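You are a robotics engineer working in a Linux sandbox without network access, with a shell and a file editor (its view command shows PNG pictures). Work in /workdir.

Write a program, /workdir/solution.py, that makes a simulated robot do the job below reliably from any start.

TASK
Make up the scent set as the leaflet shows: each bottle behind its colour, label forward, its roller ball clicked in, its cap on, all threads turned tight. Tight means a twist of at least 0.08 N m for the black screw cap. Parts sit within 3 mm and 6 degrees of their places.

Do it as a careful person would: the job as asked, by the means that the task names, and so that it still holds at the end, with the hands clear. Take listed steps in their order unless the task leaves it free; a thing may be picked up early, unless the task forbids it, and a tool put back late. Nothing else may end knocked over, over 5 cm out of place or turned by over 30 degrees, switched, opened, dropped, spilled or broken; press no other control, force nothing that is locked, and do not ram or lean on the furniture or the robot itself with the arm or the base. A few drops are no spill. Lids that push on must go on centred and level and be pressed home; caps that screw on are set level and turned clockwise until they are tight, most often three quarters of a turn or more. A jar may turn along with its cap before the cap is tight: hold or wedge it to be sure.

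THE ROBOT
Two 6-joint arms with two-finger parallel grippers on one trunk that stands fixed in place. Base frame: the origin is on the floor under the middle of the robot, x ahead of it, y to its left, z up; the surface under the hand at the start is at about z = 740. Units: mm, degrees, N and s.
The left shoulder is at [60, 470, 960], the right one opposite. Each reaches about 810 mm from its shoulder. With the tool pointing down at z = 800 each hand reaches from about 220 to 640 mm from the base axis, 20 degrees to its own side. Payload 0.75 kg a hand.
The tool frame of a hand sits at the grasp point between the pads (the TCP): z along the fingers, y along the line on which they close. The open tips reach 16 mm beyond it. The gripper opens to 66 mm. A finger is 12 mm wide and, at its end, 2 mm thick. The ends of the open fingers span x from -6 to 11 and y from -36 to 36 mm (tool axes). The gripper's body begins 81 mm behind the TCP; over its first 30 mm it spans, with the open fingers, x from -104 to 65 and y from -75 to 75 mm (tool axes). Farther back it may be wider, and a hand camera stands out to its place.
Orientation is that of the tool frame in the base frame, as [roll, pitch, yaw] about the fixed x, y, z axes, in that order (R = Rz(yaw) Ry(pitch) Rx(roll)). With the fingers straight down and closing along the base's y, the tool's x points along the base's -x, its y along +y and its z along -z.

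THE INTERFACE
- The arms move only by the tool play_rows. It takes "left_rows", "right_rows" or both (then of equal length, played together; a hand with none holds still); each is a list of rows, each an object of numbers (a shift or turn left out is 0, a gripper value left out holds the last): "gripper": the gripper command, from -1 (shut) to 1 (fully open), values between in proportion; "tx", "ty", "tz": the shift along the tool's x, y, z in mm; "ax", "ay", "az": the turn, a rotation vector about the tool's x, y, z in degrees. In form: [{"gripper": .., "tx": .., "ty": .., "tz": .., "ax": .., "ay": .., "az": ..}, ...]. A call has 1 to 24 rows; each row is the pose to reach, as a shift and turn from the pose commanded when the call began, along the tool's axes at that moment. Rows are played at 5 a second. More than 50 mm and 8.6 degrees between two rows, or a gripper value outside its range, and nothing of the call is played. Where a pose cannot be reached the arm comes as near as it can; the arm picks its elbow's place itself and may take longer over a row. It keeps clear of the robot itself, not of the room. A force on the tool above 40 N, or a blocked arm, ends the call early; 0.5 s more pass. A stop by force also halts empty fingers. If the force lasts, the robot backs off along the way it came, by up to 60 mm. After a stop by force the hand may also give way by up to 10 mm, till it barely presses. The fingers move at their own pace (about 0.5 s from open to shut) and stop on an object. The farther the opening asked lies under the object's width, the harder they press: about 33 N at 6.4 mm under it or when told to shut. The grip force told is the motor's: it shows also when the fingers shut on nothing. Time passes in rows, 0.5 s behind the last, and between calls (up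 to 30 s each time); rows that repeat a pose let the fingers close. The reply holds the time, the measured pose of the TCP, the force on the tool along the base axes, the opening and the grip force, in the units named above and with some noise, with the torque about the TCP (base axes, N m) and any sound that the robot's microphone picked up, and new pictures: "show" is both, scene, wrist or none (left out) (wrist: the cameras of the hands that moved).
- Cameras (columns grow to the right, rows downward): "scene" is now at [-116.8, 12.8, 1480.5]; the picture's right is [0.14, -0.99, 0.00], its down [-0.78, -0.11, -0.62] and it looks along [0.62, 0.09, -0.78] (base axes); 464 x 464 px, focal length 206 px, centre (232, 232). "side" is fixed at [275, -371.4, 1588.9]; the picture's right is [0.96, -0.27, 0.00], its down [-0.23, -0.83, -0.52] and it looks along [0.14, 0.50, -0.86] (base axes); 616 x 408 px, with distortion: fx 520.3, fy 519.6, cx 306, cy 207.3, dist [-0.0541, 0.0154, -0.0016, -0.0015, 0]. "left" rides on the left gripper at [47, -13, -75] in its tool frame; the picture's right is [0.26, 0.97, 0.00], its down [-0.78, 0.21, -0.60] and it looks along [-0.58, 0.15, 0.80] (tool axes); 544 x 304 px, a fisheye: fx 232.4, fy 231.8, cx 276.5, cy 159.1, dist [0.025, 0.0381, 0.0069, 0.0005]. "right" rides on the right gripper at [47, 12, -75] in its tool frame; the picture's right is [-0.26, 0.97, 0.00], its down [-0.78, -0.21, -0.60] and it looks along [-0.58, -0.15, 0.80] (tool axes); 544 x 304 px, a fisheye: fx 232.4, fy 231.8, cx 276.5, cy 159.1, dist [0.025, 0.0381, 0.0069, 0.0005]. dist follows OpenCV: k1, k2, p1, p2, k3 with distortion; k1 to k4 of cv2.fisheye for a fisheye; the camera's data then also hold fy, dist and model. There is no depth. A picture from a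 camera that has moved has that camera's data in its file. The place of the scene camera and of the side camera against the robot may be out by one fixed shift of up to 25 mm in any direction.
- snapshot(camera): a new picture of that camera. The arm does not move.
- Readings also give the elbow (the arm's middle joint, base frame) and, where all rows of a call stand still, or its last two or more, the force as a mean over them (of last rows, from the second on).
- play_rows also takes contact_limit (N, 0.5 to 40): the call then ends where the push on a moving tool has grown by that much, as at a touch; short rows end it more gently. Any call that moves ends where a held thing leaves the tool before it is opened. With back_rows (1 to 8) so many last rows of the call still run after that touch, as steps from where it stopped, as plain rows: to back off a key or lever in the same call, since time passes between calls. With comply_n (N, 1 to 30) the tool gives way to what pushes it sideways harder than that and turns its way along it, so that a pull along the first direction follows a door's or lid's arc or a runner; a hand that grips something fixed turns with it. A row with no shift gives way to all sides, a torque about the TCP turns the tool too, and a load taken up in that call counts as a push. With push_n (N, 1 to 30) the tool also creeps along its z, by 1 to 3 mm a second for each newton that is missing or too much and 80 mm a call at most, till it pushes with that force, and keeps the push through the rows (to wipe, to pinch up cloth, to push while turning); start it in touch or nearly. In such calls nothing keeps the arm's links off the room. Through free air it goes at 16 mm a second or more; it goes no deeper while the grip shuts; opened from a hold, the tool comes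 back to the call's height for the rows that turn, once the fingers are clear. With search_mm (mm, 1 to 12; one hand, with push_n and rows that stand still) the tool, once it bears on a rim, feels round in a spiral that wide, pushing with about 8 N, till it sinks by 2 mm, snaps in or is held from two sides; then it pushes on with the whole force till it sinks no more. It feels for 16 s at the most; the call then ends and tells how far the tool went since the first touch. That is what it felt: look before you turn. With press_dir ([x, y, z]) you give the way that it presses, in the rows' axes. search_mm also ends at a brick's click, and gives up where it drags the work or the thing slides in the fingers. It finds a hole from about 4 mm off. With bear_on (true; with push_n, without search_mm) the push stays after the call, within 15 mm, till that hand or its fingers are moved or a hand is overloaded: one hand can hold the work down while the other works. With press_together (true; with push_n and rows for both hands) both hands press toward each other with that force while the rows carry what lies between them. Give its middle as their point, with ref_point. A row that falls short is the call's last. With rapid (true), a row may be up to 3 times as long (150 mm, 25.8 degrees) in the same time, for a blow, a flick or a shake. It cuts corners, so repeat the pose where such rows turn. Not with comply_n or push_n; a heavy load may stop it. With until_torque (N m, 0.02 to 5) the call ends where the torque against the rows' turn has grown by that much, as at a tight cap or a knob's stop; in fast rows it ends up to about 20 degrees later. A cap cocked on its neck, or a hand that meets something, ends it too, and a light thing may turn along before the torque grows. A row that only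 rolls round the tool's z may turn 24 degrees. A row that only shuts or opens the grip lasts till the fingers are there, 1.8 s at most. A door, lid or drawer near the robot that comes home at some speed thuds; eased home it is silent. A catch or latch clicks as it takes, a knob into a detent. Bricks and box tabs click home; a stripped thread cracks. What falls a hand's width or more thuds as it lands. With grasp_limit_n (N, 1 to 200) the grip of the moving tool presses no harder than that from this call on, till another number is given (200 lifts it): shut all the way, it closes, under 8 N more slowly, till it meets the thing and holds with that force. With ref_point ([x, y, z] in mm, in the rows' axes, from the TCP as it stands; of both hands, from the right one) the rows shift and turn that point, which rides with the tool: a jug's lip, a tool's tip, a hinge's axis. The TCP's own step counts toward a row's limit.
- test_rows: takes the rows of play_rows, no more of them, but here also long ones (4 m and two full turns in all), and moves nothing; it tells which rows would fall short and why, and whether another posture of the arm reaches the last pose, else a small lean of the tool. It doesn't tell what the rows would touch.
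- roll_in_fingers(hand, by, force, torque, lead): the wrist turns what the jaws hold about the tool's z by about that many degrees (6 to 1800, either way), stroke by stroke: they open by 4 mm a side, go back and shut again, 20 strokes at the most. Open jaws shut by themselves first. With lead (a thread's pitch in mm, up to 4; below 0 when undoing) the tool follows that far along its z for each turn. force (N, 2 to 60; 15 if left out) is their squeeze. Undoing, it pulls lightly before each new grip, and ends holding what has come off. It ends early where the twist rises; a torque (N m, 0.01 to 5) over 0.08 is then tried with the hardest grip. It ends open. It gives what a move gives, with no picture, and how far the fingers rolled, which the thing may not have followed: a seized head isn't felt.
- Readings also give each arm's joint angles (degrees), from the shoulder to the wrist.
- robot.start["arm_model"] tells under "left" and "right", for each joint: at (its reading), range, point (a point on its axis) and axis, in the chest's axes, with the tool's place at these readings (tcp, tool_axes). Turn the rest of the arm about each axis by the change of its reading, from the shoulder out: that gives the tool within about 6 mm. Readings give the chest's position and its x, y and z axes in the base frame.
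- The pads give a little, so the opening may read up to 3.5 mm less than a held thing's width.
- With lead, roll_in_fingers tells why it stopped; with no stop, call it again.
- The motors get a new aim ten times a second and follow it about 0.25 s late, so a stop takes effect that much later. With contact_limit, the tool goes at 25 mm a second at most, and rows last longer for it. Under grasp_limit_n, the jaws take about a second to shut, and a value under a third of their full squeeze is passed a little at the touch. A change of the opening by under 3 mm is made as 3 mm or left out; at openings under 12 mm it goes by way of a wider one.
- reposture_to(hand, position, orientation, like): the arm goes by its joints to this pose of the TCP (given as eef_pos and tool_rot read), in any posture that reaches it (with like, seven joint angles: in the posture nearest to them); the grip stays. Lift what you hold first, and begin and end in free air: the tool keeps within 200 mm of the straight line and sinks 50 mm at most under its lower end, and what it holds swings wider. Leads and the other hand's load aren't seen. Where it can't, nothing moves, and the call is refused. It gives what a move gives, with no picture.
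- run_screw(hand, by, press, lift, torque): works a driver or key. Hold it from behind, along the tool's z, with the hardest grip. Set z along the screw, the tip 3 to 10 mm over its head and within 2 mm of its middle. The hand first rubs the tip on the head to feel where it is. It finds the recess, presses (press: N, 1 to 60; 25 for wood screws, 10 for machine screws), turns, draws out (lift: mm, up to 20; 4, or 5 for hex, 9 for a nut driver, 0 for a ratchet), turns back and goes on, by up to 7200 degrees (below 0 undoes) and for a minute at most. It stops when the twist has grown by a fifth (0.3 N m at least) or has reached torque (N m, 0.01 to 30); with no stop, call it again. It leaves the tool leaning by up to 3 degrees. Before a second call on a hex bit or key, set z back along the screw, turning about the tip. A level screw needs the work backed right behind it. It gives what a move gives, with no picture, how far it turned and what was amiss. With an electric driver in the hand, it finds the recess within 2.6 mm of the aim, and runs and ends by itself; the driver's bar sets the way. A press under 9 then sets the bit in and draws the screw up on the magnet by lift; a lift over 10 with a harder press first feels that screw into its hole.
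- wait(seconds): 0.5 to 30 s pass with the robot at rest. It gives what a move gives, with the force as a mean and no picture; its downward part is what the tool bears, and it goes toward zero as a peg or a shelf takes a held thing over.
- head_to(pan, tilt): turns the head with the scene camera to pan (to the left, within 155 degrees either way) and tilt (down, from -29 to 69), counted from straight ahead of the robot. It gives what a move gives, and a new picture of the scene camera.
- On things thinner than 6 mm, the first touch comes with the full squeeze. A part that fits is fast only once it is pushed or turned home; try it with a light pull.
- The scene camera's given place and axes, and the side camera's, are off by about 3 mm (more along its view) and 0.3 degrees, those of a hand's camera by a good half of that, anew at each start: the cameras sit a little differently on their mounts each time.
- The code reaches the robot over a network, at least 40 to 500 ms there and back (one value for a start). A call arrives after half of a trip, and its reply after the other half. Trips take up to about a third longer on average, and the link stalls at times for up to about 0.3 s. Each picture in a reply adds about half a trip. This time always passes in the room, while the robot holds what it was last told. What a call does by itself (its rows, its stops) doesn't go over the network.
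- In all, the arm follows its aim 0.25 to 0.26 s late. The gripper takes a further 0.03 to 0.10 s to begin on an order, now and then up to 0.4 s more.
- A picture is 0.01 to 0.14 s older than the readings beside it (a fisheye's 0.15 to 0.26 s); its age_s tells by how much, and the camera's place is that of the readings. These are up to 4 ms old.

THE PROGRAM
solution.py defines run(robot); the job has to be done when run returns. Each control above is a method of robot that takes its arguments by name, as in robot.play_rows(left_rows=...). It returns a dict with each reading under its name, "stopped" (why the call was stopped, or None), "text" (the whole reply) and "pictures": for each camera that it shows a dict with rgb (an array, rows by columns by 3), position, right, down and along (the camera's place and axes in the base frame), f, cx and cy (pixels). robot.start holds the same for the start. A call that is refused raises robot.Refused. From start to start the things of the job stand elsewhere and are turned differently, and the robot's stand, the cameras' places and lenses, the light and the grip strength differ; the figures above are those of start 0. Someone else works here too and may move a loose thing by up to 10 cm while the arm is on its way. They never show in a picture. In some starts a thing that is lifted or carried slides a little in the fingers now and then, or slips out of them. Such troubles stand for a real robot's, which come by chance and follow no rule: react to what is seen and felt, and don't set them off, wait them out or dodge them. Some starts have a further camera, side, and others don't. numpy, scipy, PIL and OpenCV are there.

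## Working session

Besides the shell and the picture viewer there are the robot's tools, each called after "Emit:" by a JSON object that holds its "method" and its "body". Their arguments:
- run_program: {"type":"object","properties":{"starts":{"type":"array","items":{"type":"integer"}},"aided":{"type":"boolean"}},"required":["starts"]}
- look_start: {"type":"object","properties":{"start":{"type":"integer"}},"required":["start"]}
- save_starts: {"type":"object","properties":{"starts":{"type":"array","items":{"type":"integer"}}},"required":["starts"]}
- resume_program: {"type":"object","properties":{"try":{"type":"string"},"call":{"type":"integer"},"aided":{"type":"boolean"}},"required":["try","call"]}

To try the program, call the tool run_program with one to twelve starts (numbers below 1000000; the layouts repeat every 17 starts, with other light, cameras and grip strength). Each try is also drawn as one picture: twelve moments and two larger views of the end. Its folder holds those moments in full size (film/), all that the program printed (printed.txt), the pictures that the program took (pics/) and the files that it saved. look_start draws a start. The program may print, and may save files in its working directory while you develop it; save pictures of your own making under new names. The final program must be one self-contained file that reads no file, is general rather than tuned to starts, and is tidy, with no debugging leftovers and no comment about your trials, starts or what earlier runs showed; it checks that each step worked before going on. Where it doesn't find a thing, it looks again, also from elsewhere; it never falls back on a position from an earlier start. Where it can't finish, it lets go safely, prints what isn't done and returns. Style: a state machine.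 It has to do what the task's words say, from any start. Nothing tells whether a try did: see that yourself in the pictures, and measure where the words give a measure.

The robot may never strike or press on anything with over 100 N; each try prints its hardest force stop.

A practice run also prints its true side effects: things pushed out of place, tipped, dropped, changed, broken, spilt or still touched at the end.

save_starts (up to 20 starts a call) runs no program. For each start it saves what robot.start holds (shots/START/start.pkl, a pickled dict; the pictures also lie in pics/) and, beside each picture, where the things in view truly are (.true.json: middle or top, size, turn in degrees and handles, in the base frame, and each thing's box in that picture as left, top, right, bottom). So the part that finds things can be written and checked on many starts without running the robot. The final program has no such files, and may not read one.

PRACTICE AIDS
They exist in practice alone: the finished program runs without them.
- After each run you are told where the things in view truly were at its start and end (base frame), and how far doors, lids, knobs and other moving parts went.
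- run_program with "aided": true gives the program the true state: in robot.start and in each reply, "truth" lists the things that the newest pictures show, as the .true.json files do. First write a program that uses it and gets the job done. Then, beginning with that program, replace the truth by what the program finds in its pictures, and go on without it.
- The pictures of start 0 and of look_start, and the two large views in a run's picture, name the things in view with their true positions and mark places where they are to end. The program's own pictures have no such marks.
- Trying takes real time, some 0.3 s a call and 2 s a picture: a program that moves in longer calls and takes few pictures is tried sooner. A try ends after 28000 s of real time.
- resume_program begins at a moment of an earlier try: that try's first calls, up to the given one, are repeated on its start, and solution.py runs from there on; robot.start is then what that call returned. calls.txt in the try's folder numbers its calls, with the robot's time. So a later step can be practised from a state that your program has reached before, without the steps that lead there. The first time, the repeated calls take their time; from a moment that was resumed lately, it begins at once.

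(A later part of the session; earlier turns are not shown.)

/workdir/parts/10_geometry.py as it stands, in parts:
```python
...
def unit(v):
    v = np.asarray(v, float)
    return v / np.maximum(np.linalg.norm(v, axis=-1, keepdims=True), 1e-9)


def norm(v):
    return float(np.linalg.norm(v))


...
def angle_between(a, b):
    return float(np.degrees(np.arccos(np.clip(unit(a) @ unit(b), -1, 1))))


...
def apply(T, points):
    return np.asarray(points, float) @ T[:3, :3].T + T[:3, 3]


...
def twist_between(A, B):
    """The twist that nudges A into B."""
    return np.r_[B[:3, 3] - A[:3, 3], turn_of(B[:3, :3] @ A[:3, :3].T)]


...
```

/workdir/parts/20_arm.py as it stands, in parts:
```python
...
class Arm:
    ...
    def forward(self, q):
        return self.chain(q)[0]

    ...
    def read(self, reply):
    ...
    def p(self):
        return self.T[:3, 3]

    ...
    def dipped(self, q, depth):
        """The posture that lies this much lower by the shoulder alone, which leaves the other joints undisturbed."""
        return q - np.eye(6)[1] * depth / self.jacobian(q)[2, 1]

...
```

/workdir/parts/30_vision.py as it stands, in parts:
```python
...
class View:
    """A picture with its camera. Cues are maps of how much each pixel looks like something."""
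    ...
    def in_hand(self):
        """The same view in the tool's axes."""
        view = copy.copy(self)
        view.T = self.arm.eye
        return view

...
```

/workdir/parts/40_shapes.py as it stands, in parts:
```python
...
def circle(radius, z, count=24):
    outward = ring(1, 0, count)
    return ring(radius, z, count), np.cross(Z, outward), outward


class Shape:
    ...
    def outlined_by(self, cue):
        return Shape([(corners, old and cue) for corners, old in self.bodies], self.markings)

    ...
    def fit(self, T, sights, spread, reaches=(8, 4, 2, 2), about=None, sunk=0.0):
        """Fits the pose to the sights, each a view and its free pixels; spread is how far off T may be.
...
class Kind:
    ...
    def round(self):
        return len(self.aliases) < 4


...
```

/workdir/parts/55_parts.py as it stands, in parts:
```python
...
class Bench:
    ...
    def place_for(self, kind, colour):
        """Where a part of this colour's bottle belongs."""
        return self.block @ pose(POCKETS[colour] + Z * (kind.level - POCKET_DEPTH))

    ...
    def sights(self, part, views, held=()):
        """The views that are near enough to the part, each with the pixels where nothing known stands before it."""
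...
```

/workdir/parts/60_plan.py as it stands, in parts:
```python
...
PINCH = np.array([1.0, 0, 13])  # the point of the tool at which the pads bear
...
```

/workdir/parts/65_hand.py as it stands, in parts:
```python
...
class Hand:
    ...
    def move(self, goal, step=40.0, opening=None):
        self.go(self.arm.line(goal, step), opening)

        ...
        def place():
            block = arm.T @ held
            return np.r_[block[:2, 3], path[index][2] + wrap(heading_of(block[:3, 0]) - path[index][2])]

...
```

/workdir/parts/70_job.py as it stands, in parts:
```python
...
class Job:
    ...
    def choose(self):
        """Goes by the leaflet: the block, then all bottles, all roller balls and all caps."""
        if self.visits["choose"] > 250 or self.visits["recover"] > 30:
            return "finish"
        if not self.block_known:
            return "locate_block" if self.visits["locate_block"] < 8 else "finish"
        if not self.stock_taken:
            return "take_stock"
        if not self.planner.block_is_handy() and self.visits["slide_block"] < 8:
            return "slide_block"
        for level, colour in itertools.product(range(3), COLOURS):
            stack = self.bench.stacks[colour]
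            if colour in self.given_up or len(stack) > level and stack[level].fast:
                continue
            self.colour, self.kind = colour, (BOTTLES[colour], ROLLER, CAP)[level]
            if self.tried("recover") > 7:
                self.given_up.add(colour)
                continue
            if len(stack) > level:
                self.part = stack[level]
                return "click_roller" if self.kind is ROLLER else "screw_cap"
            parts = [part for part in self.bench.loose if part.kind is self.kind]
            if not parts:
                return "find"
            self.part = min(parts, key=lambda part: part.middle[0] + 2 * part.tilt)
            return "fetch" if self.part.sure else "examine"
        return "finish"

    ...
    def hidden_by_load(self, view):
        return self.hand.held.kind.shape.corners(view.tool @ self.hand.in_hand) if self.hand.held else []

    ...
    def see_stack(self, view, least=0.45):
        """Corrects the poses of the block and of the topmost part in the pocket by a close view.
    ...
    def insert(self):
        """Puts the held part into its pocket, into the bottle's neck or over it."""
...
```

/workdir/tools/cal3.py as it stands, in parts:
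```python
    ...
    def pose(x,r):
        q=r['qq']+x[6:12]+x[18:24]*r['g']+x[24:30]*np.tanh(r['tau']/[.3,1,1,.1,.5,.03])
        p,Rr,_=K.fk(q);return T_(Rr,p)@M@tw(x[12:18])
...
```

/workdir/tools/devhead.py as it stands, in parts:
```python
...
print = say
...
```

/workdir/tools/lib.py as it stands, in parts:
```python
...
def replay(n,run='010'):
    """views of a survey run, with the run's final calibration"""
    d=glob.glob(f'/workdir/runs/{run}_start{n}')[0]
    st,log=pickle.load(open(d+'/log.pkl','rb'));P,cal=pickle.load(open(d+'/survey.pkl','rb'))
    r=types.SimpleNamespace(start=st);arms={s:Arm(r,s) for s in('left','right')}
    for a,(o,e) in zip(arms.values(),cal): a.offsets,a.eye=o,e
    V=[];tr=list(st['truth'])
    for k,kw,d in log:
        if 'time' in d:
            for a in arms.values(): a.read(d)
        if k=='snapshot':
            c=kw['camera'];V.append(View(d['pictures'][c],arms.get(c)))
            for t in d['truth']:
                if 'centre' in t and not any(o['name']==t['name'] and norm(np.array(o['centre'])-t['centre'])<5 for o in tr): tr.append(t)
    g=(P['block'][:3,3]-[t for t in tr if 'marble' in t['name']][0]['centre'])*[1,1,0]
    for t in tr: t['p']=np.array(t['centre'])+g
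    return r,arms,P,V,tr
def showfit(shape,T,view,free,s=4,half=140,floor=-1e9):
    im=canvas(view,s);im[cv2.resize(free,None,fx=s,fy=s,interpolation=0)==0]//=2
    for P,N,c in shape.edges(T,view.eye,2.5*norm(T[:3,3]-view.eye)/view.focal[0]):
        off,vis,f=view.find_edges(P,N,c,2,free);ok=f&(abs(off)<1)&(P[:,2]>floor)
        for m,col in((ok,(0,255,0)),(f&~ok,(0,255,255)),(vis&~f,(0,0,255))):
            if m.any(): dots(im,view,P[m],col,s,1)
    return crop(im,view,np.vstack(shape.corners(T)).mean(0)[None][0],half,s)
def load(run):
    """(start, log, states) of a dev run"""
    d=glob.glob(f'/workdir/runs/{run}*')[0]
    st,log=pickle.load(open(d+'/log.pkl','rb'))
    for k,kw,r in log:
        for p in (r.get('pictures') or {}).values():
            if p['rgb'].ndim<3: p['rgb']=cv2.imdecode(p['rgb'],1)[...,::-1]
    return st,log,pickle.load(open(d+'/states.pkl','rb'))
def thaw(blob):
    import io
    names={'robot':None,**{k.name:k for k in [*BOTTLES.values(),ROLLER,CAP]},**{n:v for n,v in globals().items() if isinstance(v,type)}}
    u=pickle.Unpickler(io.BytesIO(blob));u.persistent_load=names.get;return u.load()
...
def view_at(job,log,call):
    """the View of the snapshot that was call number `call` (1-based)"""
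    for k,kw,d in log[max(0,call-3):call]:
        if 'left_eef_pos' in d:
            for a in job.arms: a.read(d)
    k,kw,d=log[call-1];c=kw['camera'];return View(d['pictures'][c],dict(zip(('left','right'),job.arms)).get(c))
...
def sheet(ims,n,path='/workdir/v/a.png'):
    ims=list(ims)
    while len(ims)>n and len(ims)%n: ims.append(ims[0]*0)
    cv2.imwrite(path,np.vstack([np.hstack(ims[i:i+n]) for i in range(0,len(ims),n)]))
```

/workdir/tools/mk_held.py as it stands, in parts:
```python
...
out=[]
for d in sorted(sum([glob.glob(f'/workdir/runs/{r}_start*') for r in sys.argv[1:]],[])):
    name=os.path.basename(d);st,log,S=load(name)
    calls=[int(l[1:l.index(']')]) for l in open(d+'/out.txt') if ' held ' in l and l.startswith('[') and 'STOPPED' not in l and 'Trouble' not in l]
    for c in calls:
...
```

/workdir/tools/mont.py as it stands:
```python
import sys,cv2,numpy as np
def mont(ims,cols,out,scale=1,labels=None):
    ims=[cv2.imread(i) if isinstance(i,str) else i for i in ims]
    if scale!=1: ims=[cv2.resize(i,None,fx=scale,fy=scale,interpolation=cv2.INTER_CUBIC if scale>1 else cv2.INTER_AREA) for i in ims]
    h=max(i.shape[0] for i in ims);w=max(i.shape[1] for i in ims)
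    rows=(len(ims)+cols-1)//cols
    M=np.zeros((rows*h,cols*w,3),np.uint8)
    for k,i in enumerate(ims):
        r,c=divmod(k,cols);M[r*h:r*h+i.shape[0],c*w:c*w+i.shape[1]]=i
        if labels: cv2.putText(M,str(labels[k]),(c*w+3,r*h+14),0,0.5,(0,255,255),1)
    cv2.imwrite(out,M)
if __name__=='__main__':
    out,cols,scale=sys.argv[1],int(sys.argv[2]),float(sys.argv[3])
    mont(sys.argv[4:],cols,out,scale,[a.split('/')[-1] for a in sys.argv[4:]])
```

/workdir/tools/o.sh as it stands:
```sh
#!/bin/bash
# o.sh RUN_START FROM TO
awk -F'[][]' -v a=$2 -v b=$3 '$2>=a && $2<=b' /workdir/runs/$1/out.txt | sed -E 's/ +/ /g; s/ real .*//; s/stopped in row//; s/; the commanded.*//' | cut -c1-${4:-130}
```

View /workdir/v/a.png

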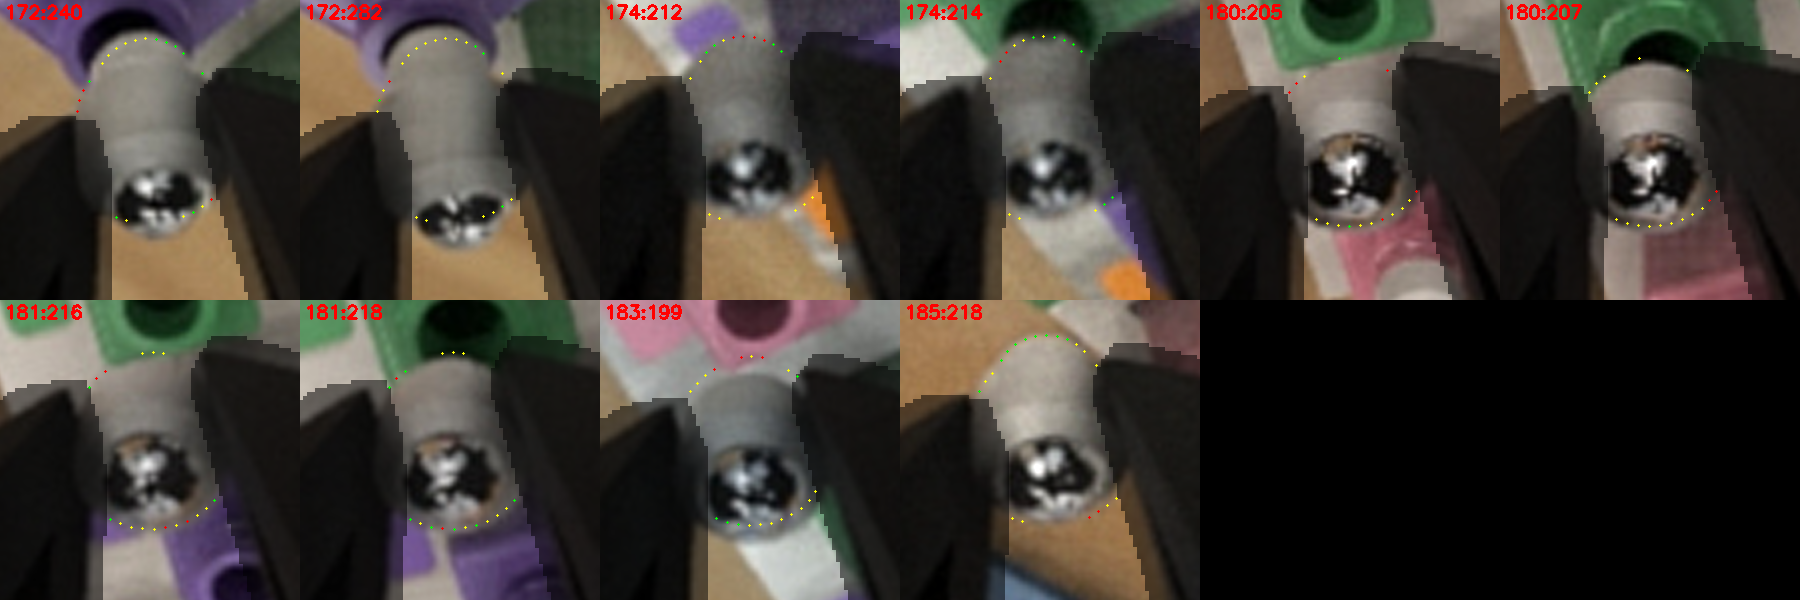

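```bash
cd /workdir && cat > tools/t_slide.py <<'EOF'
import sys; sys.path.insert(0,'/workdir/tools')
from lib import *
for kind in ('roller','cap','bottle'):
    rows={}
    for o in pickle.load(open(f'/workdir/v/held_{kind}.pkl','rb')):
        job=thaw(o['blob']);h=job.hand;h.arm.read(o['read']);K=h.held.kind
        mid=apply(h.load,Z*K.height/2)
        c=[t for t in o['truth'] if kind in t['name']]
        if not c: continue
        t=min(c,key=lambda t:norm(t['centre']-mid))
        rows.setdefault((o['run'][9:],o['take']),[]).append((o['call'],t['centre'][2]-mid[2],t['tilt'],angle_between(h.load[:3,2],Z),o['state'],np.degrees(np.arctan2(h.in_hand[0,2],-h.in_hand[2,2]))))
    print(kind,len(rows));last=None
    for (run,take),v in rows.items():
        if run!=last: print('\n ',run,end=': ');last=run
        print(f"[{v[0][0]} L{v[0][5]:.0f} dz{v[0][1]:.1f} t{v[0][2]}]",end=' ')
    print()
EOF
python3 tools/t_slide.py
```

```text
roller 45

  170: [189 L-0 dz0.7 t1] [228 L0 dz0.8 t0] [249 L-12 dz0.1 t1] [278 L-24 dz1.1 t0] 
  172: [177 L-12 dz-0.8 t1] [199 L-12 dz-2.3 t0] [223 L-12 dz-1.3 t1] [302 L-23 dz-0.9 t1] [334 L24 dz-0.9 t0] 
  173: [189 L-12 dz2.0 t1] [217 L-12 dz0.4 t1] [282 L-24 dz1.0 t1] [327 L25 dz0.8 t1] 
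  174: [193 L-0 dz3.3 t2] [212 L-12 dz2.8 t2] [286 L-12 dz2.8 t1] [314 L-23 dz4.1 t2] 
  176: [177 L0 dz0.0 t1] [196 L-12 dz-0.4 t1] [222 L-24 dz0.8 t1] [253 L-23 dz0.5 t1] 
  177: [198 L-12 dz0.4 t1] [316 L-24 dz-1.1 t1] [354 L-24 dz-0.2 t0] [412 L-36 dz0.4 t1] [510 L0 dz-0.3 t1] [537 L-48 dz-4.3 t175] 
  180: [177 L-12 dz1.6 t0] [205 L0 dz1.3 t0] [256 L72 dz0.6 t91] [273 L-48 dz-0.4 t0] [308 L-12 dz0.9 t0] [338 L12 dz1.4 t0] 
  181: [191 L-0 dz-0.4 t1] [216 L-0 dz-0.2 t1] [280 L-0 dz-0.5 t1] [302 L12 dz-0.2 t1] 
  183: [199 L1 dz3.1 t2] [228 L-0 dz1.4 t1] 
  184: [189 L-12 dz0.2 t1] [211 L-12 dz1.6 t0] [239 L12 dz2.4 t1] 
  185: [184 L-13 dz1.1 t1] [218 L-12 dz-0.1 t1] [265 L-23 dz0.2 t3] 
cap 42

  170: [322 L0 dz1.9 t0] [399 L0 dz-2.1 t0] [457 L-0 dz2.4 t1] [532 L-24 dz1.1 t1] 
  172: [362 L-12 dz-1.1 t1] [420 L-0 dz-0.9 t1] [497 L0 dz-1.3 t1] [555 L-12 dz-0.5 t1] [622 L-24 dz-2.0 t0] 
  173: [363 L-12 dz1.3 t1] [439 L-12 dz2.5 t1] [517 L-13 dz2.1 t0] [591 L-24 dz1.9 t0] 
  174: [369 L-12 dz2.7 t2] [438 L-24 dz2.8 t2] [512 L-96 dz1.8 t90] [527 L-48 dz1.1 t1] [544 L0 dz3.6 t1] 
  176: [300 L-12 dz0.9 t2] [359 L-24 dz0.1 t1] [451 L-84 dz0.4 t90] [467 L-48 dz0.3 t0] [483 L0 dz0.9 t0] [545 L-48 dz1.9 t0] [561 L0 dz0.7 t1] 
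  177: [675 L-12 dz-0.5 t1] [744 L-11 dz-0.8 t0] [811 L-24 dz-0.0 t1] 
  180: [360 L-12 dz1.0 t1] [422 L0 dz2.1 t1] [492 L12 dz1.9 t1] [560 L-48 dz0.8 t0] [577 L0 dz0.1 t1] 
  181: [332 L0 dz-0.3 t1] [389 L-0 dz0.6 t1] [446 L0 dz0.3 t1] 
  183: [260 L-0 dz1.4 t1] 
  184: [268 L-12 dz1.9 t0] [361 L0 dz3.3 t1] [431 L-0 dz2.5 t0] 
  185: [318 L-12 dz2.2 t2] [404 L0 dz1.5 t1] 
bottle 44

  170: [92 L-24 dz-1.8 t0] [121 L-12 dz-0.7 t1] [147 L0 dz-1.2 t1] [170 L0 dz0.1 t0] 
  172: [97 L-0 dz-2.4 t2] [115 L-12 dz-0.9 t1] [135 L-12 dz-0.6 t2] [154 L-24 dz-0.6 t0] 
  173: [93 L0 dz0.6 t2] [117 L-0 dz0.3 t1] [145 L-12 dz0.6 t1] [167 L-24 dz1.4 t1] 
  174: [93 L-24 dz3.1 t1] [116 L0 dz2.5 t1] [147 L-0 dz2.7 t0] [171 L-1 dz2.9 t1] 
  176: [94 L-24 dz0.3 t1] [115 L-0 dz-0.9 t1] [136 L0 dz-0.4 t1] [158 L-0 dz2.0 t1] 
  177: [99 L0 dz-2.1 t1] [129 L-0 dz-1.6 t1] [153 L-12 dz-1.9 t1] [174 L-24 dz-5.8 t3] 
  180: [93 L1 dz1.1 t1] [111 L0 dz0.5 t1] [133 L-12 dz-0.6 t0] [156 L-24 dz0.5 t0] 
  181: [99 L-12 dz-0.5 t0] [120 L0 dz-0.5 t1] [148 L-0 dz-0.8 t1] [167 L0 dz-1.1 t1] 
  183: [96 L-24 dz-0.9 t0] [130 L-0 dz-0.2 t1] [153 L-0 dz-0.4 t1] [179 L-0 dz-0.5 t1] 
  184: [90 L0 dz-4.3 t2] [110 L-0 dz0.2 t0] [133 L-12 dz-3.1 t1] [157 L-12 dz0.1 t2] 
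  185: [86 L-0 dz-1.2 t2] [104 L-0 dz-0.2 t1] [124 L-12 dz-3.9 t2] [145 L-24 dz0.0 t1] 
```

```bash
cd /workdir && cat > tools/dips2.py <<'EOF'
import sys; sys.path.insert(0,'/workdir/tools')
from lib import *
import re
rows=[]
for d in sorted(glob.glob(f'/workdir/runs/{sys.argv[1]}_start*')):
    S=pickle.load(open(d+'/states.pkl','rb'));takes={}
    for l in open(d+'/out.txt'):
        if 'dipped' in l:
            c=int(l[1:l.index(']')]);v=[float(x) for x in re.findall(r'-?\d+\.?\d*',l[l.index('dipped'):])]
            j=max(k for k,s in enumerate(S) if s[0]<c and s[1]=='fetch')+1
            takes.setdefault(j,[]).append((c,v))
    for j,v in takes.items():
        job=thaw(S[j][2]);h=job.hand;L=np.degrees(np.arctan2(h.in_hand[0,2],-h.in_hand[2,2]))
        tool=job.move.target@job.move.grip;fw=unit(tool[:3,0]*[1,1,0]);sd=unit(tool[:3,1]*[1,1,0])
        rows.append((h.held.kind.name[-6:],round(L/12)*12,d[-3:],v[0][0],h.arm.side[0],' '.join(f"({np.dot(x[:3],fw):.1f},{np.dot(x[:3],sd):.1f}|{x[2]:.1f})" for c,x in v[:7]),len(v)))
for r in sorted(rows):
    if r[0]!='bottle' or len(sys.argv)>2: print(*r)
EOF
python3 tools/dips2.py 026
```

```text
cap -24 170 539 r (-1.3,0.0|0.8) (1.4,0.7|-4.2) 2
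cap -24 172 627 r (-2.7,-2.2|0.9) 1
cap -24 173 604 r (-1.7,-2.4|0.2) (-0.3,-1.8|-4.8) 2
cap -24 174 448 r (-1.3,0.5|0.3) (0.6,1.4|-4.8) 2
cap -24 176 365 r (-2.0,-0.7|-0.0) (-0.8,-0.7|0.2) (1.0,-0.6|-3.6) 3
cap -24 177 818 r (-0.3,-1.4|-4.5) 1
cap -12 172 368 r (1.4,0.1|-4.4) 1
cap -12 172 562 r (-0.9,0.2|0.8) (0.8,0.4|-4.4) 2
cap -12 173 372 r (-1.6,-0.2|0.6) (2.0,-0.1|-4.1) 2
cap -12 173 449 r (0.5,0.0|-0.1) (-2.3,0.0|0.2) (-0.1,-0.4|-4.8) 3
cap -12 173 526 r (-1.1,0.2|-0.3) (-2.5,0.6|-0.2) (-0.3,-0.8|-4.7) 3
cap -12 174 378 r (-3.6,0.4|-0.3) (1.0,0.3|-3.8) 2
cap -12 176 304 r (-1.0,-0.4|-0.5) (2.2,0.1|-4.3) 2
cap -12 177 679 r (0.8,-0.4|-3.2) 1
cap -12 177 754 r (-0.2,-0.5|-4.0) 1
cap -12 180 364 r (0.2,0.0|-4.4) 1
cap -12 184 282 r (-1.0,-0.1|-0.3) (-1.4,-0.1|-0.2) (-0.5,0.3|0.1) (-0.4,0.2|0.1) (-1.2,-0.8|-0.2) (1.1,-0.8|-4.5) 6
cap -12 185 323 r (0.4,-0.3|-4.4) 1
cap 0 170 326 r (-0.9,-0.9|-1.4) (-1.6,-0.1|-0.5) (-2.0,-0.1|-0.4) (2.3,0.0|-4.6) 4
cap 0 170 406 r (0.1,0.3|-2.9) 1
cap 0 170 470 r (-0.3,-0.5|-0.8) (0.2,0.4|-0.3) (0.4,0.3|-4.8) 3
cap 0 172 427 r (-0.7,-0.8|0.5) (-0.1,-0.4|0.1) (-0.9,0.1|0.1) (-0.4,0.4|-0.5) (0.4,0.1|0.3) (-0.5,-0.0|-0.2) (0.0,0.2|-0.2) 12
cap 0 172 503 r (0.2,-0.8|-4.5) 1
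cap 0 174 551 r (-0.1,-0.6|-0.5) (-0.2,-0.7|-0.3) (0.2,0.4|0.2) (0.9,0.6|-4.8) 4
cap 0 176 487 r (0.3,-0.2|-0.5) (-1.3,-0.0|-0.0) (0.8,0.7|-4.8) 3
cap 0 176 567 r (1.2,0.3|-5.0) 1
cap 0 180 428 r (-0.4,0.1|-0.9) (-1.1,-1.2|-0.5) (0.1,-0.3|-4.7) 3
cap 0 180 583 r (0.9,0.9|-5.0) 1
cap 0 181 338 r (0.8,0.0|-5.4) 1
cap 0 181 395 r (1.1,-0.9|-4.7) 1
cap 0 181 451 r (-0.3,0.1|-5.4) 1
cap 0 183 266 r (-0.4,-0.1|-1.6) (0.9,0.4|-5.0) 2
cap 0 184 366 r (-1.0,-0.5|-1.2) (2.3,0.3|-5.1) 2
cap 0 184 441 r (-0.5,-0.8|-1.0) (-1.0,-0.3|-0.1) (1.5,-0.3|-4.7) 3
cap 0 185 411 r (1.1,-0.1|-3.6) 1
cap 12 180 497 r (0.3,-0.2|-2.0) (-0.6,-0.3|-0.5) (0.5,0.2|-4.6) 3
r ball -48 177 544 r (-1.4,0.3|-3.4) 1
r ball -48 180 278 r (-1.2,0.7|0.4) (0.7,-0.8|-6.1) 2
r ball -36 177 417 r (-0.9,0.5|-0.4) (-0.4,0.8|0.1) (-0.8,0.5|0.4) (-0.8,-0.3|-0.3) (-0.0,1.4|-0.4) (-2.1,0.7|-1.3) (0.8,0.6|0.3) 12
r ball -24 170 286 r (-0.2,-0.5|-1.2) (-0.9,1.0|0.2) (1.0,-0.0|-6.4) 3
r ball -24 172 307 r (0.6,0.6|-6.8) 1
r ball -24 173 287 r (-1.7,2.0|0.1) (-2.3,1.6|-0.9) (-1.8,-1.1|-6.1) 3
r ball -24 174 319 r (-0.5,-0.4|-2.5) (1.3,1.5|-6.8) 2
r ball -24 176 225 r (1.1,-0.1|-7.5) 1
r ball -24 176 260 r (-0.3,-0.4|-1.5) (-1.0,-1.0|-1.1) (0.4,1.2|-6.0) 3
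r ball -24 177 321 r (-0.0,-1.0|-6.3) 1
r ball -24 177 362 r (-3.7,-0.0|-2.5) (-1.6,-0.6|-4.2) 2
r ball -24 185 269 r (-2.1,0.3|-0.2) (-2.7,0.8|-0.1) (-0.2,-0.9|-6.1) 3
r ball -12 170 257 r (-1.0,-1.9|-0.5) (1.1,0.7|-7.1) 2
r ball -12 172 184 r (0.2,-1.1|-5.9) 1
r ball -12 172 205 r (1.2,0.3|-6.6) 1
r ball -12 172 227 r (0.3,-0.8|-0.3) (-1.8,0.3|-1.2) (-1.1,0.2|-0.6) (-1.6,0.7|-0.5) (-0.5,0.7|0.4) (-2.5,1.0|-0.3) (-0.3,1.5|0.2) 12
r ball -12 173 200 r (0.6,-1.4|-6.4) 1
r ball -12 173 228 r (-1.6,0.6|0.0) (-0.8,-0.0|-0.3) (0.0,-0.9|0.0) (-0.3,1.3|0.1) (0.8,0.5|0.0) (0.7,-0.4|-0.1) (0.1,-1.2|-6.2) 7
r ball -12 174 218 r (3.1,0.1|-9.0) 1
r ball -12 174 290 r (1.7,1.0|-7.3) 1
r ball -12 176 204 r (-0.4,-1.1|-2.2) (0.3,0.3|-6.4) 2
r ball -12 177 207 r (-1.2,1.6|-1.3) (-2.2,0.3|-1.2) (-1.7,-0.7|-0.1) (-1.3,-0.0|-0.7) (-1.8,0.8|0.7) (-1.5,0.2|-0.6) (-0.5,-0.3|-0.5) 12
r ball -12 180 188 r (2.0,-0.3|-6.9) 1
r ball -12 180 313 r (-0.8,-0.2|-1.1) (1.6,-0.1|-5.6) 2
r ball -12 184 194 r (-0.2,-1.0|-7.3) 1
r ball -12 184 222 r (-0.4,-0.4|-7.3) 1
r ball -12 185 190 r (-1.1,0.4|0.1) (-0.9,0.5|-0.0) (0.7,-1.4|-6.4) 3
r ball -12 185 226 r (0.7,-0.1|-5.1) 1
r ball 0 170 193 r (1.3,0.2|-3.5) 1
r ball 0 170 233 r (2.0,2.2|-6.9) 1
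r ball 0 174 197 r (1.9,0.9|-7.5) 1
r ball 0 176 180 r (2.2,0.8|-7.3) 1
r ball 0 177 516 r (0.6,-0.1|-6.4) 1
r ball 0 180 212 r (-0.2,0.3|-7.2) 1
r ball 0 181 198 r (1.5,-0.2|-7.0) 1
r ball 0 181 223 r (-0.3,0.2|-3.1) (2.5,-0.0|-5.4) 2
r ball 0 181 284 r (1.4,0.3|-6.6) 1
r ball 0 183 203 r (1.3,-0.2|-4.9) 1
r ball 0 183 239 r (2.7,0.3|-7.8) 1
r ball 12 180 345 r (2.1,-0.3|-6.4) 1
r ball 12 181 313 r (0.1,0.1|-7.0) 1
r ball 12 184 242 r (0.3,-0.4|-8.0) 1
r ball 24 172 338 r (2.2,0.2|-6.6) 1
r ball 24 173 333 r (1.4,0.5|-0.6) (2.1,0.6|-5.8) 2
```

```bash
cd /workdir && cat > tools/mk_dips.py <<'EOF'
# per insert state: the job, the overhead view and per dip (view, reading before the sink, reading after it, height)
import sys,re; sys.path.insert(0,'/workdir/tools')
from lib import *
out=[]
def slim(r): return {k:v for k,v in r.items() if k not in('pictures','truth','text')}
for d in sorted(sum([glob.glob(f'/workdir/runs/{r}_start*') for r in sys.argv[1:]],[])):
    name=os.path.basename(d);st,log=pickle.load(open(d+'/log.pkl','rb'));S=pickle.load(open(d+'/states.pkl','rb'))
    L=[(int(l[1:l.index(']')]),l) for l in open(d+'/out.txt') if l.startswith('[') and ('dipped' in l or ']   held' in l)]
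    def read(c): return slim([x for _,_,x in log[:c] if 'left_eef_pos' in x][-1])
    def shot(c): return (c,read(c),list(log[c-1][2]['pictures'].values())[0],log[c-1][2].get('truth'))
    for i,s in enumerate(S[:-1]):
        if s[1]!='insert': continue
        ev=[(c,l) for c,l in L if s[0]<c<=S[i+1][0]]
        if len(ev)<3: continue
        dips=[]
        for (c0,l0),(c,l) in zip(ev,ev[1:]):
            if 'dipped' in l: dips.append((shot(c0),read(c-1),read(c),[float(x) for x in re.findall(r'-?\d+\.?\d*',l[l.index('dipped'):])][2]))
        out.append(dict(run=name[9:],blob=s[2],first=S[i-1][1]=='fetch',over=shot(ev[0][0]),dips=dips))
pickle.dump(out,open('/workdir/v/dips.pkl','wb'));print(len(out))
EOF
python3 tools/mk_dips.py 026; ls -la v/dips.pkl
cat >> tools/lib.py <<'EOF'
def shot_view(arm,shot):
    arm.read(shot[1]);pic=dict(shot[2]);pic['rgb']=cv2.imdecode(pic['rgb'],1)[...,::-1];return View(pic,arm)
EOF
cat > tools/t_dips.py <<'EOF'
import sys,io,contextlib; sys.path.insert(0,'/workdir/tools')
from lib import *
R=[]
for o in pickle.load(open('/workdir/v/dips.pkl','rb')):
    job=thaw(o['blob']);h=job.hand;arm=h.arm;K=h.held.kind
    if not K.round: continue
    shape=K.shape.outlined_by('any')
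    def held(view): h.in_hand,s=shape.fit(h.in_hand,[(view.in_hand(),view.free)],[1.5,0.4,0.7,1,2,1.5],(4,2,2),PINCH);return s
    v=shot_view(arm,o['over']);held(v)
    with contextlib.redirect_stdout(io.StringIO()): job.see_stack(v)
    stack=job.bench.stacks[job.colour];rim=job.bench.place_for(K,job.colour)[:3,3]+Z*K.depth;rim[:2]=stack[-1].T[:2,3]
    bk=stack[0].kind;place=job.bench.place_for(bk,job.colour)
    def bottle(v):
        hide=job.hidden_by_load(v)+[c for p in stack[1:] for c in p.corners]
        T,s=bk.shape.fit(pose(np.r_[rim[:2],place[2,3]],place),job.bench.sights(stack[0],[v],hide),[1.5,1.5,0,0,0,2],(6,3,2),sunk=55);return T[:3,3],s
    b0,_=bottle(v)
    for k,(shot,pre,post,z) in enumerate(o['dips']):
        v=shot_view(arm,shot);s=held(v);b,sb=bottle(v)
        arm.read(pre);q=arm.dipped(arm.q,h.load[2,3]-rim[2]);p=(arm.forward(q)@h.in_hand)[:3,3]
        fw=unit(arm.T[:3,0]*[1,1,0]);sd=unit(arm.T[:3,1]*[1,1,0]);M=np.array([fw,sd])
        arm.read(post);zz=h.load[2,3]-rim[2]
        R.append(dict(run=o['run'],call=shot[0],kind=K.name,L=np.degrees(np.arctan2(h.in_hand[0,2],-h.in_hand[2,2])),k=k+4*(not o['first']),A=M@(p-rim),B=M@(p-b),C=M@(p-b0),post=M@(h.load[:3,3]-p),ok=z<-K.drop/2,z=zz,s=s,sb=sb,push=arm.push))
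pickle.dump(R,open('/workdir/v/dipsR.pkl','wb'))
EOF
python3 tools/t_dips.py
cat > tools/p_dips.py <<'EOF'
import sys; sys.path.insert(0,'/workdir/tools')
from lib import *
R=pickle.load(open('/workdir/v/dipsR.pkl','rb'));ims=[]
for kind in('roller ball','cap'):
    for key in sys.argv[1:]:
        im=np.full((400,400,3),255,np.uint8)
        for i in range(0,400,50): im[i,:]=im[:,i]=(220 if i!=200 else 120)
        for r in R:
            if r['kind']==kind: cv2.circle(im,(int(200+50*r[key][0]),int(200-50*r[key][1])),5 if r['k']==0 else 3,(0,160,0) if r['ok'] else (0,0,255),-1 if r['L']>-6 else 1)
        cv2.putText(im,kind+' '+key,(4,18),0,.6,(0,0,0),1);ims.append(im)
sheet(ims,len(sys.argv)-1)
EOF
python3 tools/p_dips.py A B C post
```

```text
134
-rw-r--r-- 1 agent agent 26265304 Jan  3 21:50 v/dips.pkl
```

View /workdir/v/a.png

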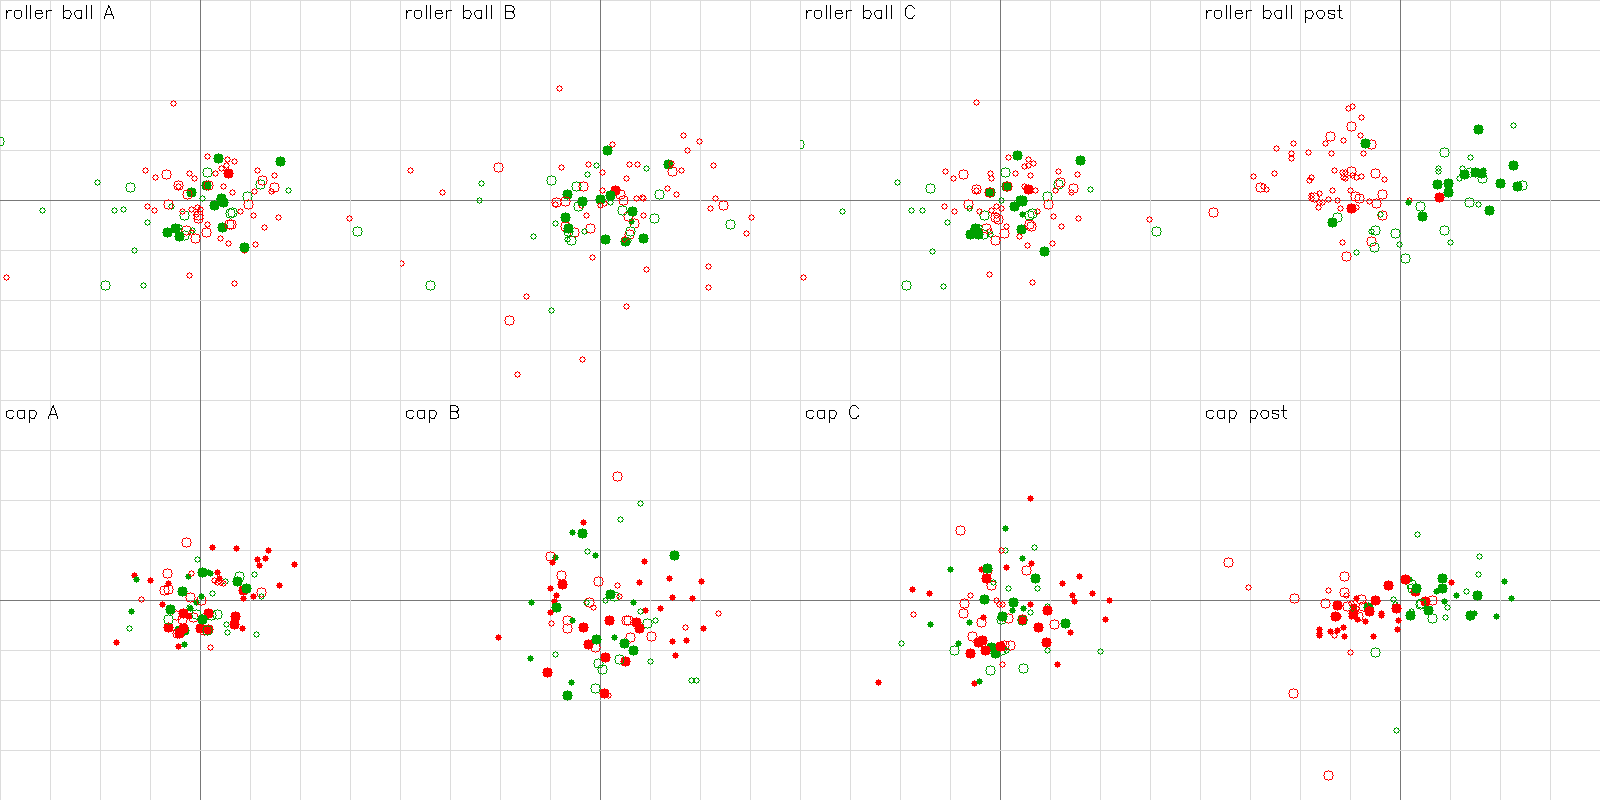

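```bash
cd /workdir && cat > tools/t_held.py <<'EOF'
import sys; sys.path.insert(0,'/workdir/tools')
from lib import *
ims=[];want={tuple(map(int,a.split(':'))) for a in sys.argv[2:]}
for o in pickle.load(open(f'/workdir/v/held_{sys.argv[1]}.pkl','rb')):
    if (int(o['run'][9:]),o['call']) not in want: continue
    job=thaw(o['blob']);view=shot_view(job.hand.arm,(0,o['read'],o['pic']))
    h=job.hand;shape=h.held.kind.shape.outlined_by('any');v=view.in_hand()
    T,s=shape.fit(h.in_hand,[(v,view.free)],[1.5,0.4,0.7,1,2,1.5],(4,2,2),PINCH)
    im=showfit(shape,T,v,view.free,s=6,half=190);cv2.putText(im,f"{o['run'][9:]}:{o['call']} {s:.2f} {twist_between(h.in_hand,T)[0]:.1f}",(4,18),0,.6,(0,0,255),2);ims.append(im)
sheet(ims,5)
EOF
python3 tools/t_held.py roller 180:256 180:273 177:412 170:278 172:334 173:327 180:338 181:302 184:239 170:189
```

```text
(no output)
```

View /workdir/v/a.png

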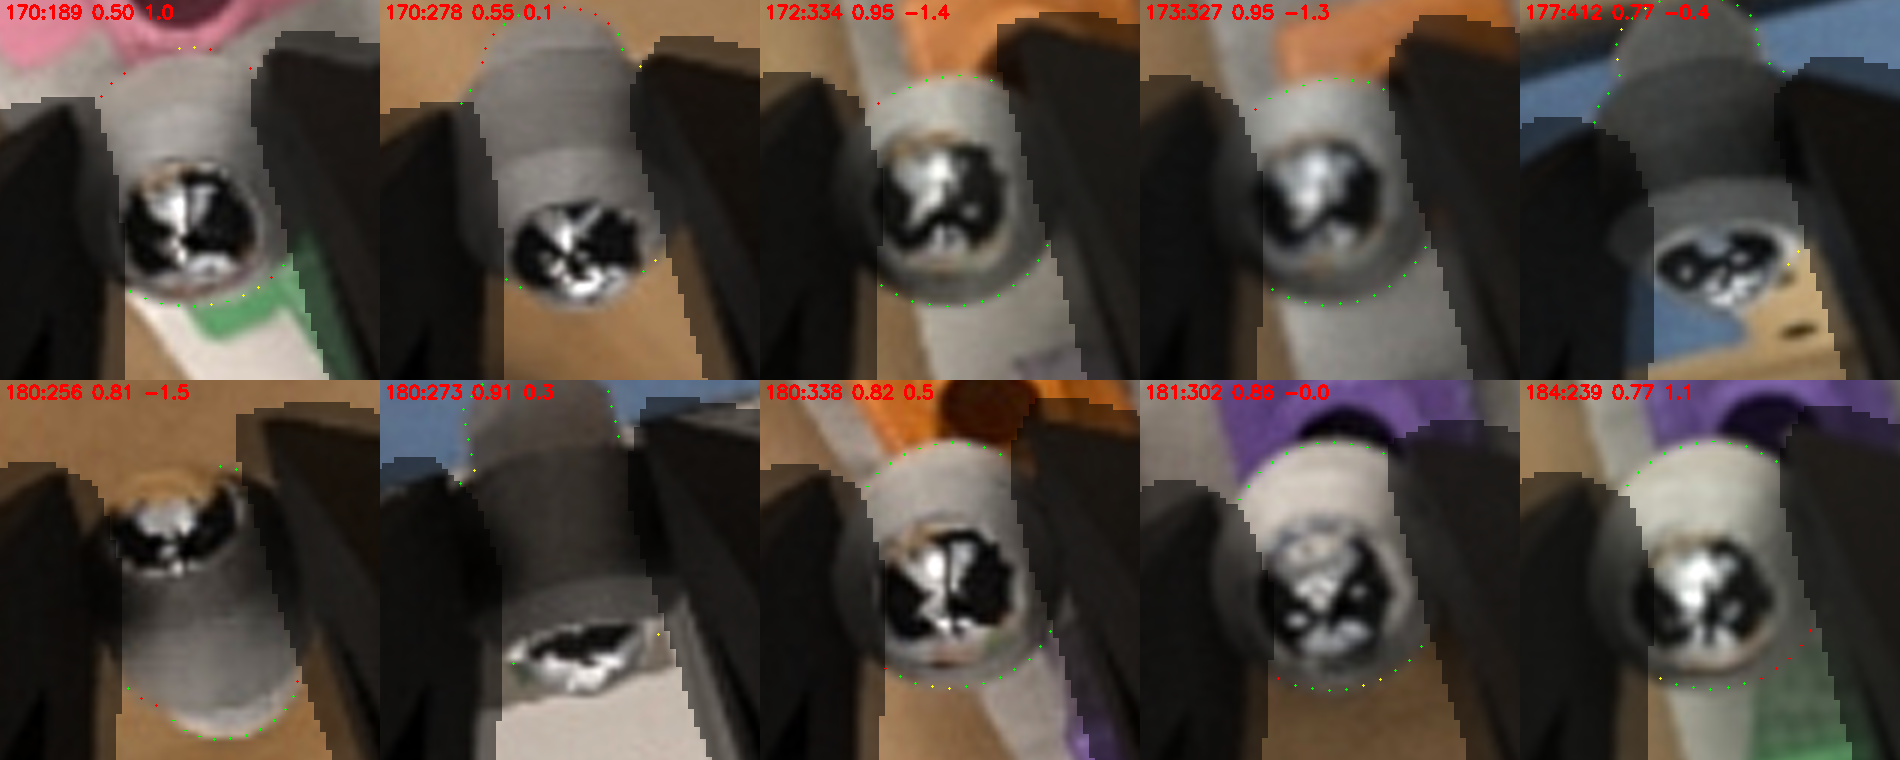

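```bash
cd /workdir && for d in runs/026*; do echo -n "${d:14}: "; grep -B2 "press.*snap" $d/out.txt | grep press | awk '{printf "%s ", ($NF=="snap")? $(NF-1)"*  ":$NF}'; echo; done; tools/o.sh 026_start179 25 75 | cut -c1-170 | head -50
```

```text
170: 14.5 19.6*   16.3 22.3*   11.1 18.8*   11.5 16.4*   
172: 12.1 17.1*   12.9 15.6*   13.0 19.8*   12.8 18.0*   
173: 8.6 16.6*   18.4 23.8*   19.6 25.2*   12.8 20.6*   
174: 15.0 19.1*   6.8 10.3*   13.3 20.2*   
176: 11.4 18.4*   12.3 18.5*   11.8 17.3*   9.2 17.0*   
177: 8.6 15.3*   12.9 20.0*   19.9 23.4*   
179: 
180: 10.6 18.0*   12.4 14.8*   15.4 19.0*   12.7 17.0*   
181: 18.9 22.3*   24.4 27.1*   5.6 11.2*   
183: 14.0 17.8*   
184: 13.1 16.4*   14.9 20.5*   12.6 20.3*   
185: 11.6 16.6*   16.4 22.5*   
[33] found pink bottle [382.27 346.75 789.33] 0 [ 0.62 -1. 0. -0.82]
[33] found green bottle [480.39 281.56 790.18] 0 [ 1.56 -0.62 0. -1. ]
[33] found purple bottle [389.78 271.72 790.32] 0 [ 0.57 -0.69 0. -1. ]
[33] found orange bottle [470.88 372.94 790.2 ] 0 [ 1.67 -1.93 0. 0. ]
[33] == choose None t=72
[33] == slide_block None t=72
[36] block 0.91 [-0.2 0.69 0.16 0. -0. 0.12]
[44] drag 2 22 [405.44 7.73 8.07] 785.43 23.38 4.2 0.76 [-0.57 0.44 0.55]
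[45] HEARD thud, thud
[46] drag 4 22 [394.68 10.88 16.52] 785.24 13.51 4.86 0.8 [-0.47 0.68 0.84]
[48] drag 6 22 [378.72 10.98 24.71] 785.36 18.28 5.47 0.78 [-0.64 1.44 0.23]
[50] drag 8 22 [360.09 9.03 34.49] 784.84 21.23 5.53 0.8 [-0.8 2.39 -0.66]
[52] drag 11 22 [335.62 7.78 48.26] 784.48 27.81 5.18 0.78 [-0.37 5.93 -0.92]
[54] drag 14 22 [315.7 -0.75 60.09] 781.95 24.13 5.29 0.78 [-1.25 4.06 -0.01]
[56] drag 16 22 [296.44 -11.15 67.69] 781.4 23.29 4.84 0.86 [-0.67 5.16 0.06]
[57] The block was not drawn all the way: the left arm fell short: out of reach
[62] match 0.76 [-2.5 2.5 0. -2.32 3.61 0.08]
[62] block 1 [-1.08 0.1 -0.26 1.47 0.89 -0.78] [276.35 -11.22 773.14]
[64] block 2 [-1.09 0.1 -0.26 1.46 0.87 -0.78] [276.58 -11.55 773.16]
[66] block 3 [-1.08 0.07 -0.23 1.47 0.89 -0.71] [276.38 -11.08 773.1 ]
[69] match 0.76 [ 0. 2.5 0. 0.07 0.13 -0. ]
[69] block 4 [ 2.04 0.07 0.4 -5.03 -2.19 -2.23] [275.33 -10.6 773.42]
[71] block 5 [ 2.05 0.11 0.36 -5.02 -2.13 -2.21] [274.96 -10.57 773.51]
[73] block 6 [ 2.04 0.11 0.36 -5.02 -2.12 -2.18] [275.08 -10.67 773.52]
[73] == choose None t=142
[73] == slide_block None t=142
[75] block 0.99 [-0.8 0.25 0.33 0. 0. 0.07]
```

```bash
cd /workdir && tools/o.sh 026_start176 362 392 | cut -c1-150| head -24; echo; tools/o.sh 026_start184 480 500 | cut -c1-190| head -24; echo; tools/o.sh 026_start185 330 385 | cut -c1-150| grep -v twist | head -24; echo;  tools/o.sh 026_start174 490 503 | cut -c1-150| head -14
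```

```text
[363] held 1.0 1.0 [-0.01 -0.03 0.02 0.08 0.33 -0.02]
[365] dipped [ 0.14 2.11 -0. ] 9.8 25
[367] held 1.0 1.0 [ 0.28 0.03 -0.27 0.15 0.37 -0.05]
[368] dipped [0.41 0.94 0.22] 10.9 25
[370] held 0.97 0.97 [ 0.16 0.03 -0.34 0.09 0.36 -0.04]
[373] HEARD thud
[373] dipped [ 0.85 -0.77 -3.63] 7.1 25
[374] HEARD thud
[376] == screw_cap green t=636
[378] block 0.98 [-0.19 0.01 0.05 -0. -0. 0.41]
[378] stack cap 0.02 [-0. 0. -0.]
[378] The cap is not where it was.
[378] == find green t=641
[381] block 0.95 [-0.29 0.5 0.11 0. 0. -0.2 ]
[381] stack cap 0.06 [ 0.6 -0.08 20.19]
[383] block 0.97 [ 0.44 -0.53 0.34 0. -0. 0.12]
[383] stack cap 0.04 [ 0.01 -0. -0.2 ]

[480] took 23.8 [ 0.14 0.09 29.75] [ 62.97 31.26 86.64 1.12 62.64 -159.7 ]
[483] STOPPED play_rows  12 (right hand): the torque grew by the amount asked
[484] twist 42.23 0.06 23.4
[485] twist 40.61 0.22 23.4
[486] twist 36.2 0.06 23.1
[487] twist 33.89 0.16 23.1
[488] STOPPED play_rows  6 (right hand): the torque grew by the amount asked
[489] twist 7.25 0.02 18.5
[490] twist 3.65 -0.03 17.8
[491] STOPPED play_rows  2 (right hand): the held thing left the tool
[491] Trouble in screw_cap: the right arm fell short:  2 (right hand): the held thing left the tool
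[491] == recover purple t=843
[494] == choose purple t=846
[494] == screw_cap purple t=846
[498] block 0.8 [ 0.69 -1.9 0.01 0. -0. 0.05]
[498] stack cap 0.92 [-0.96 0.14 1.11]

[334] took 23.5 [ 1.99 -0.06 27.93] [ 67.39 54.25 43.29 0.99 83.32 -159.82]
[341] == screw_cap pink t=731
[343] block 0.81 [-0.04 -0.17 -0.28 -0. -0. -0.21]
[343] stack cap 0.97 [-1.5 0.09 6.23]
[348] took 23.8 [ 0.18 -0.07 32.56] [ 67.23 55.34 40.92 1.15 85.07 -159.82]
[355] == screw_cap pink t=761
[357] block 0.93 [-0.33 0.18 -0.08 -0. -0. 0.04]
[357] stack cap 1.0 [-1.28 -0.22 3.92]
[360] took 23.3 [ 0.11 0.06 31.19] [ 67.13 54.69 42.89 1.4 83.23 -159.81]
[363] STOPPED play_rows  10 (right hand): the torque grew by the amount asked
[369] block 0.51 [-4.08 -0.25 0.08 0. -0. 1.1 ]
[369] stack cap 0.14 [-0.35 -0.43 1.94]
[369] Trouble in screw_cap: the cap is not screwed home
[369] == recover pink t=785
[370] == choose pink t=788
[370] == screw_cap pink t=788
[375] block 0.51 [-2.63 -0.2 -0.11 -0. -0. 0.83]
[375] stack cap 0.03 [-0.09 0. 7.02]
[375] The cap is not where it was.
[375] == find pink t=805
[378] block 0.84 [ 1.23 -8.77 0.23 0. -0. 0.22]
[378] stack cap 0.97 [-0.6 -0.74 0.01]
[378] == choose pink t=814
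[378] == screw_cap pink t=814

[490] twist 52.93 0.22 23.8
[491] twist 49.91 0.26 23.8
[495] block 0.93 [ 0.06 0.08 0.21 -0. -0. -0.13]
[495] stack cap 0.93 [-0.24 -0.59 -0.84]
[495] == choose green t=960
[495] == fetch purple t=960
[497] see cap 0.22 [ 1.29 9.77 0.08 0.01 -0.23 28.74]
[497] The cap is not where it was.
[497] == find purple t=964
[503] found cap [ 461.08 -138.45 764.27] 90 [1.97 0. ]
[503] == choose purple t=976
[503] == fetch purple t=976
```

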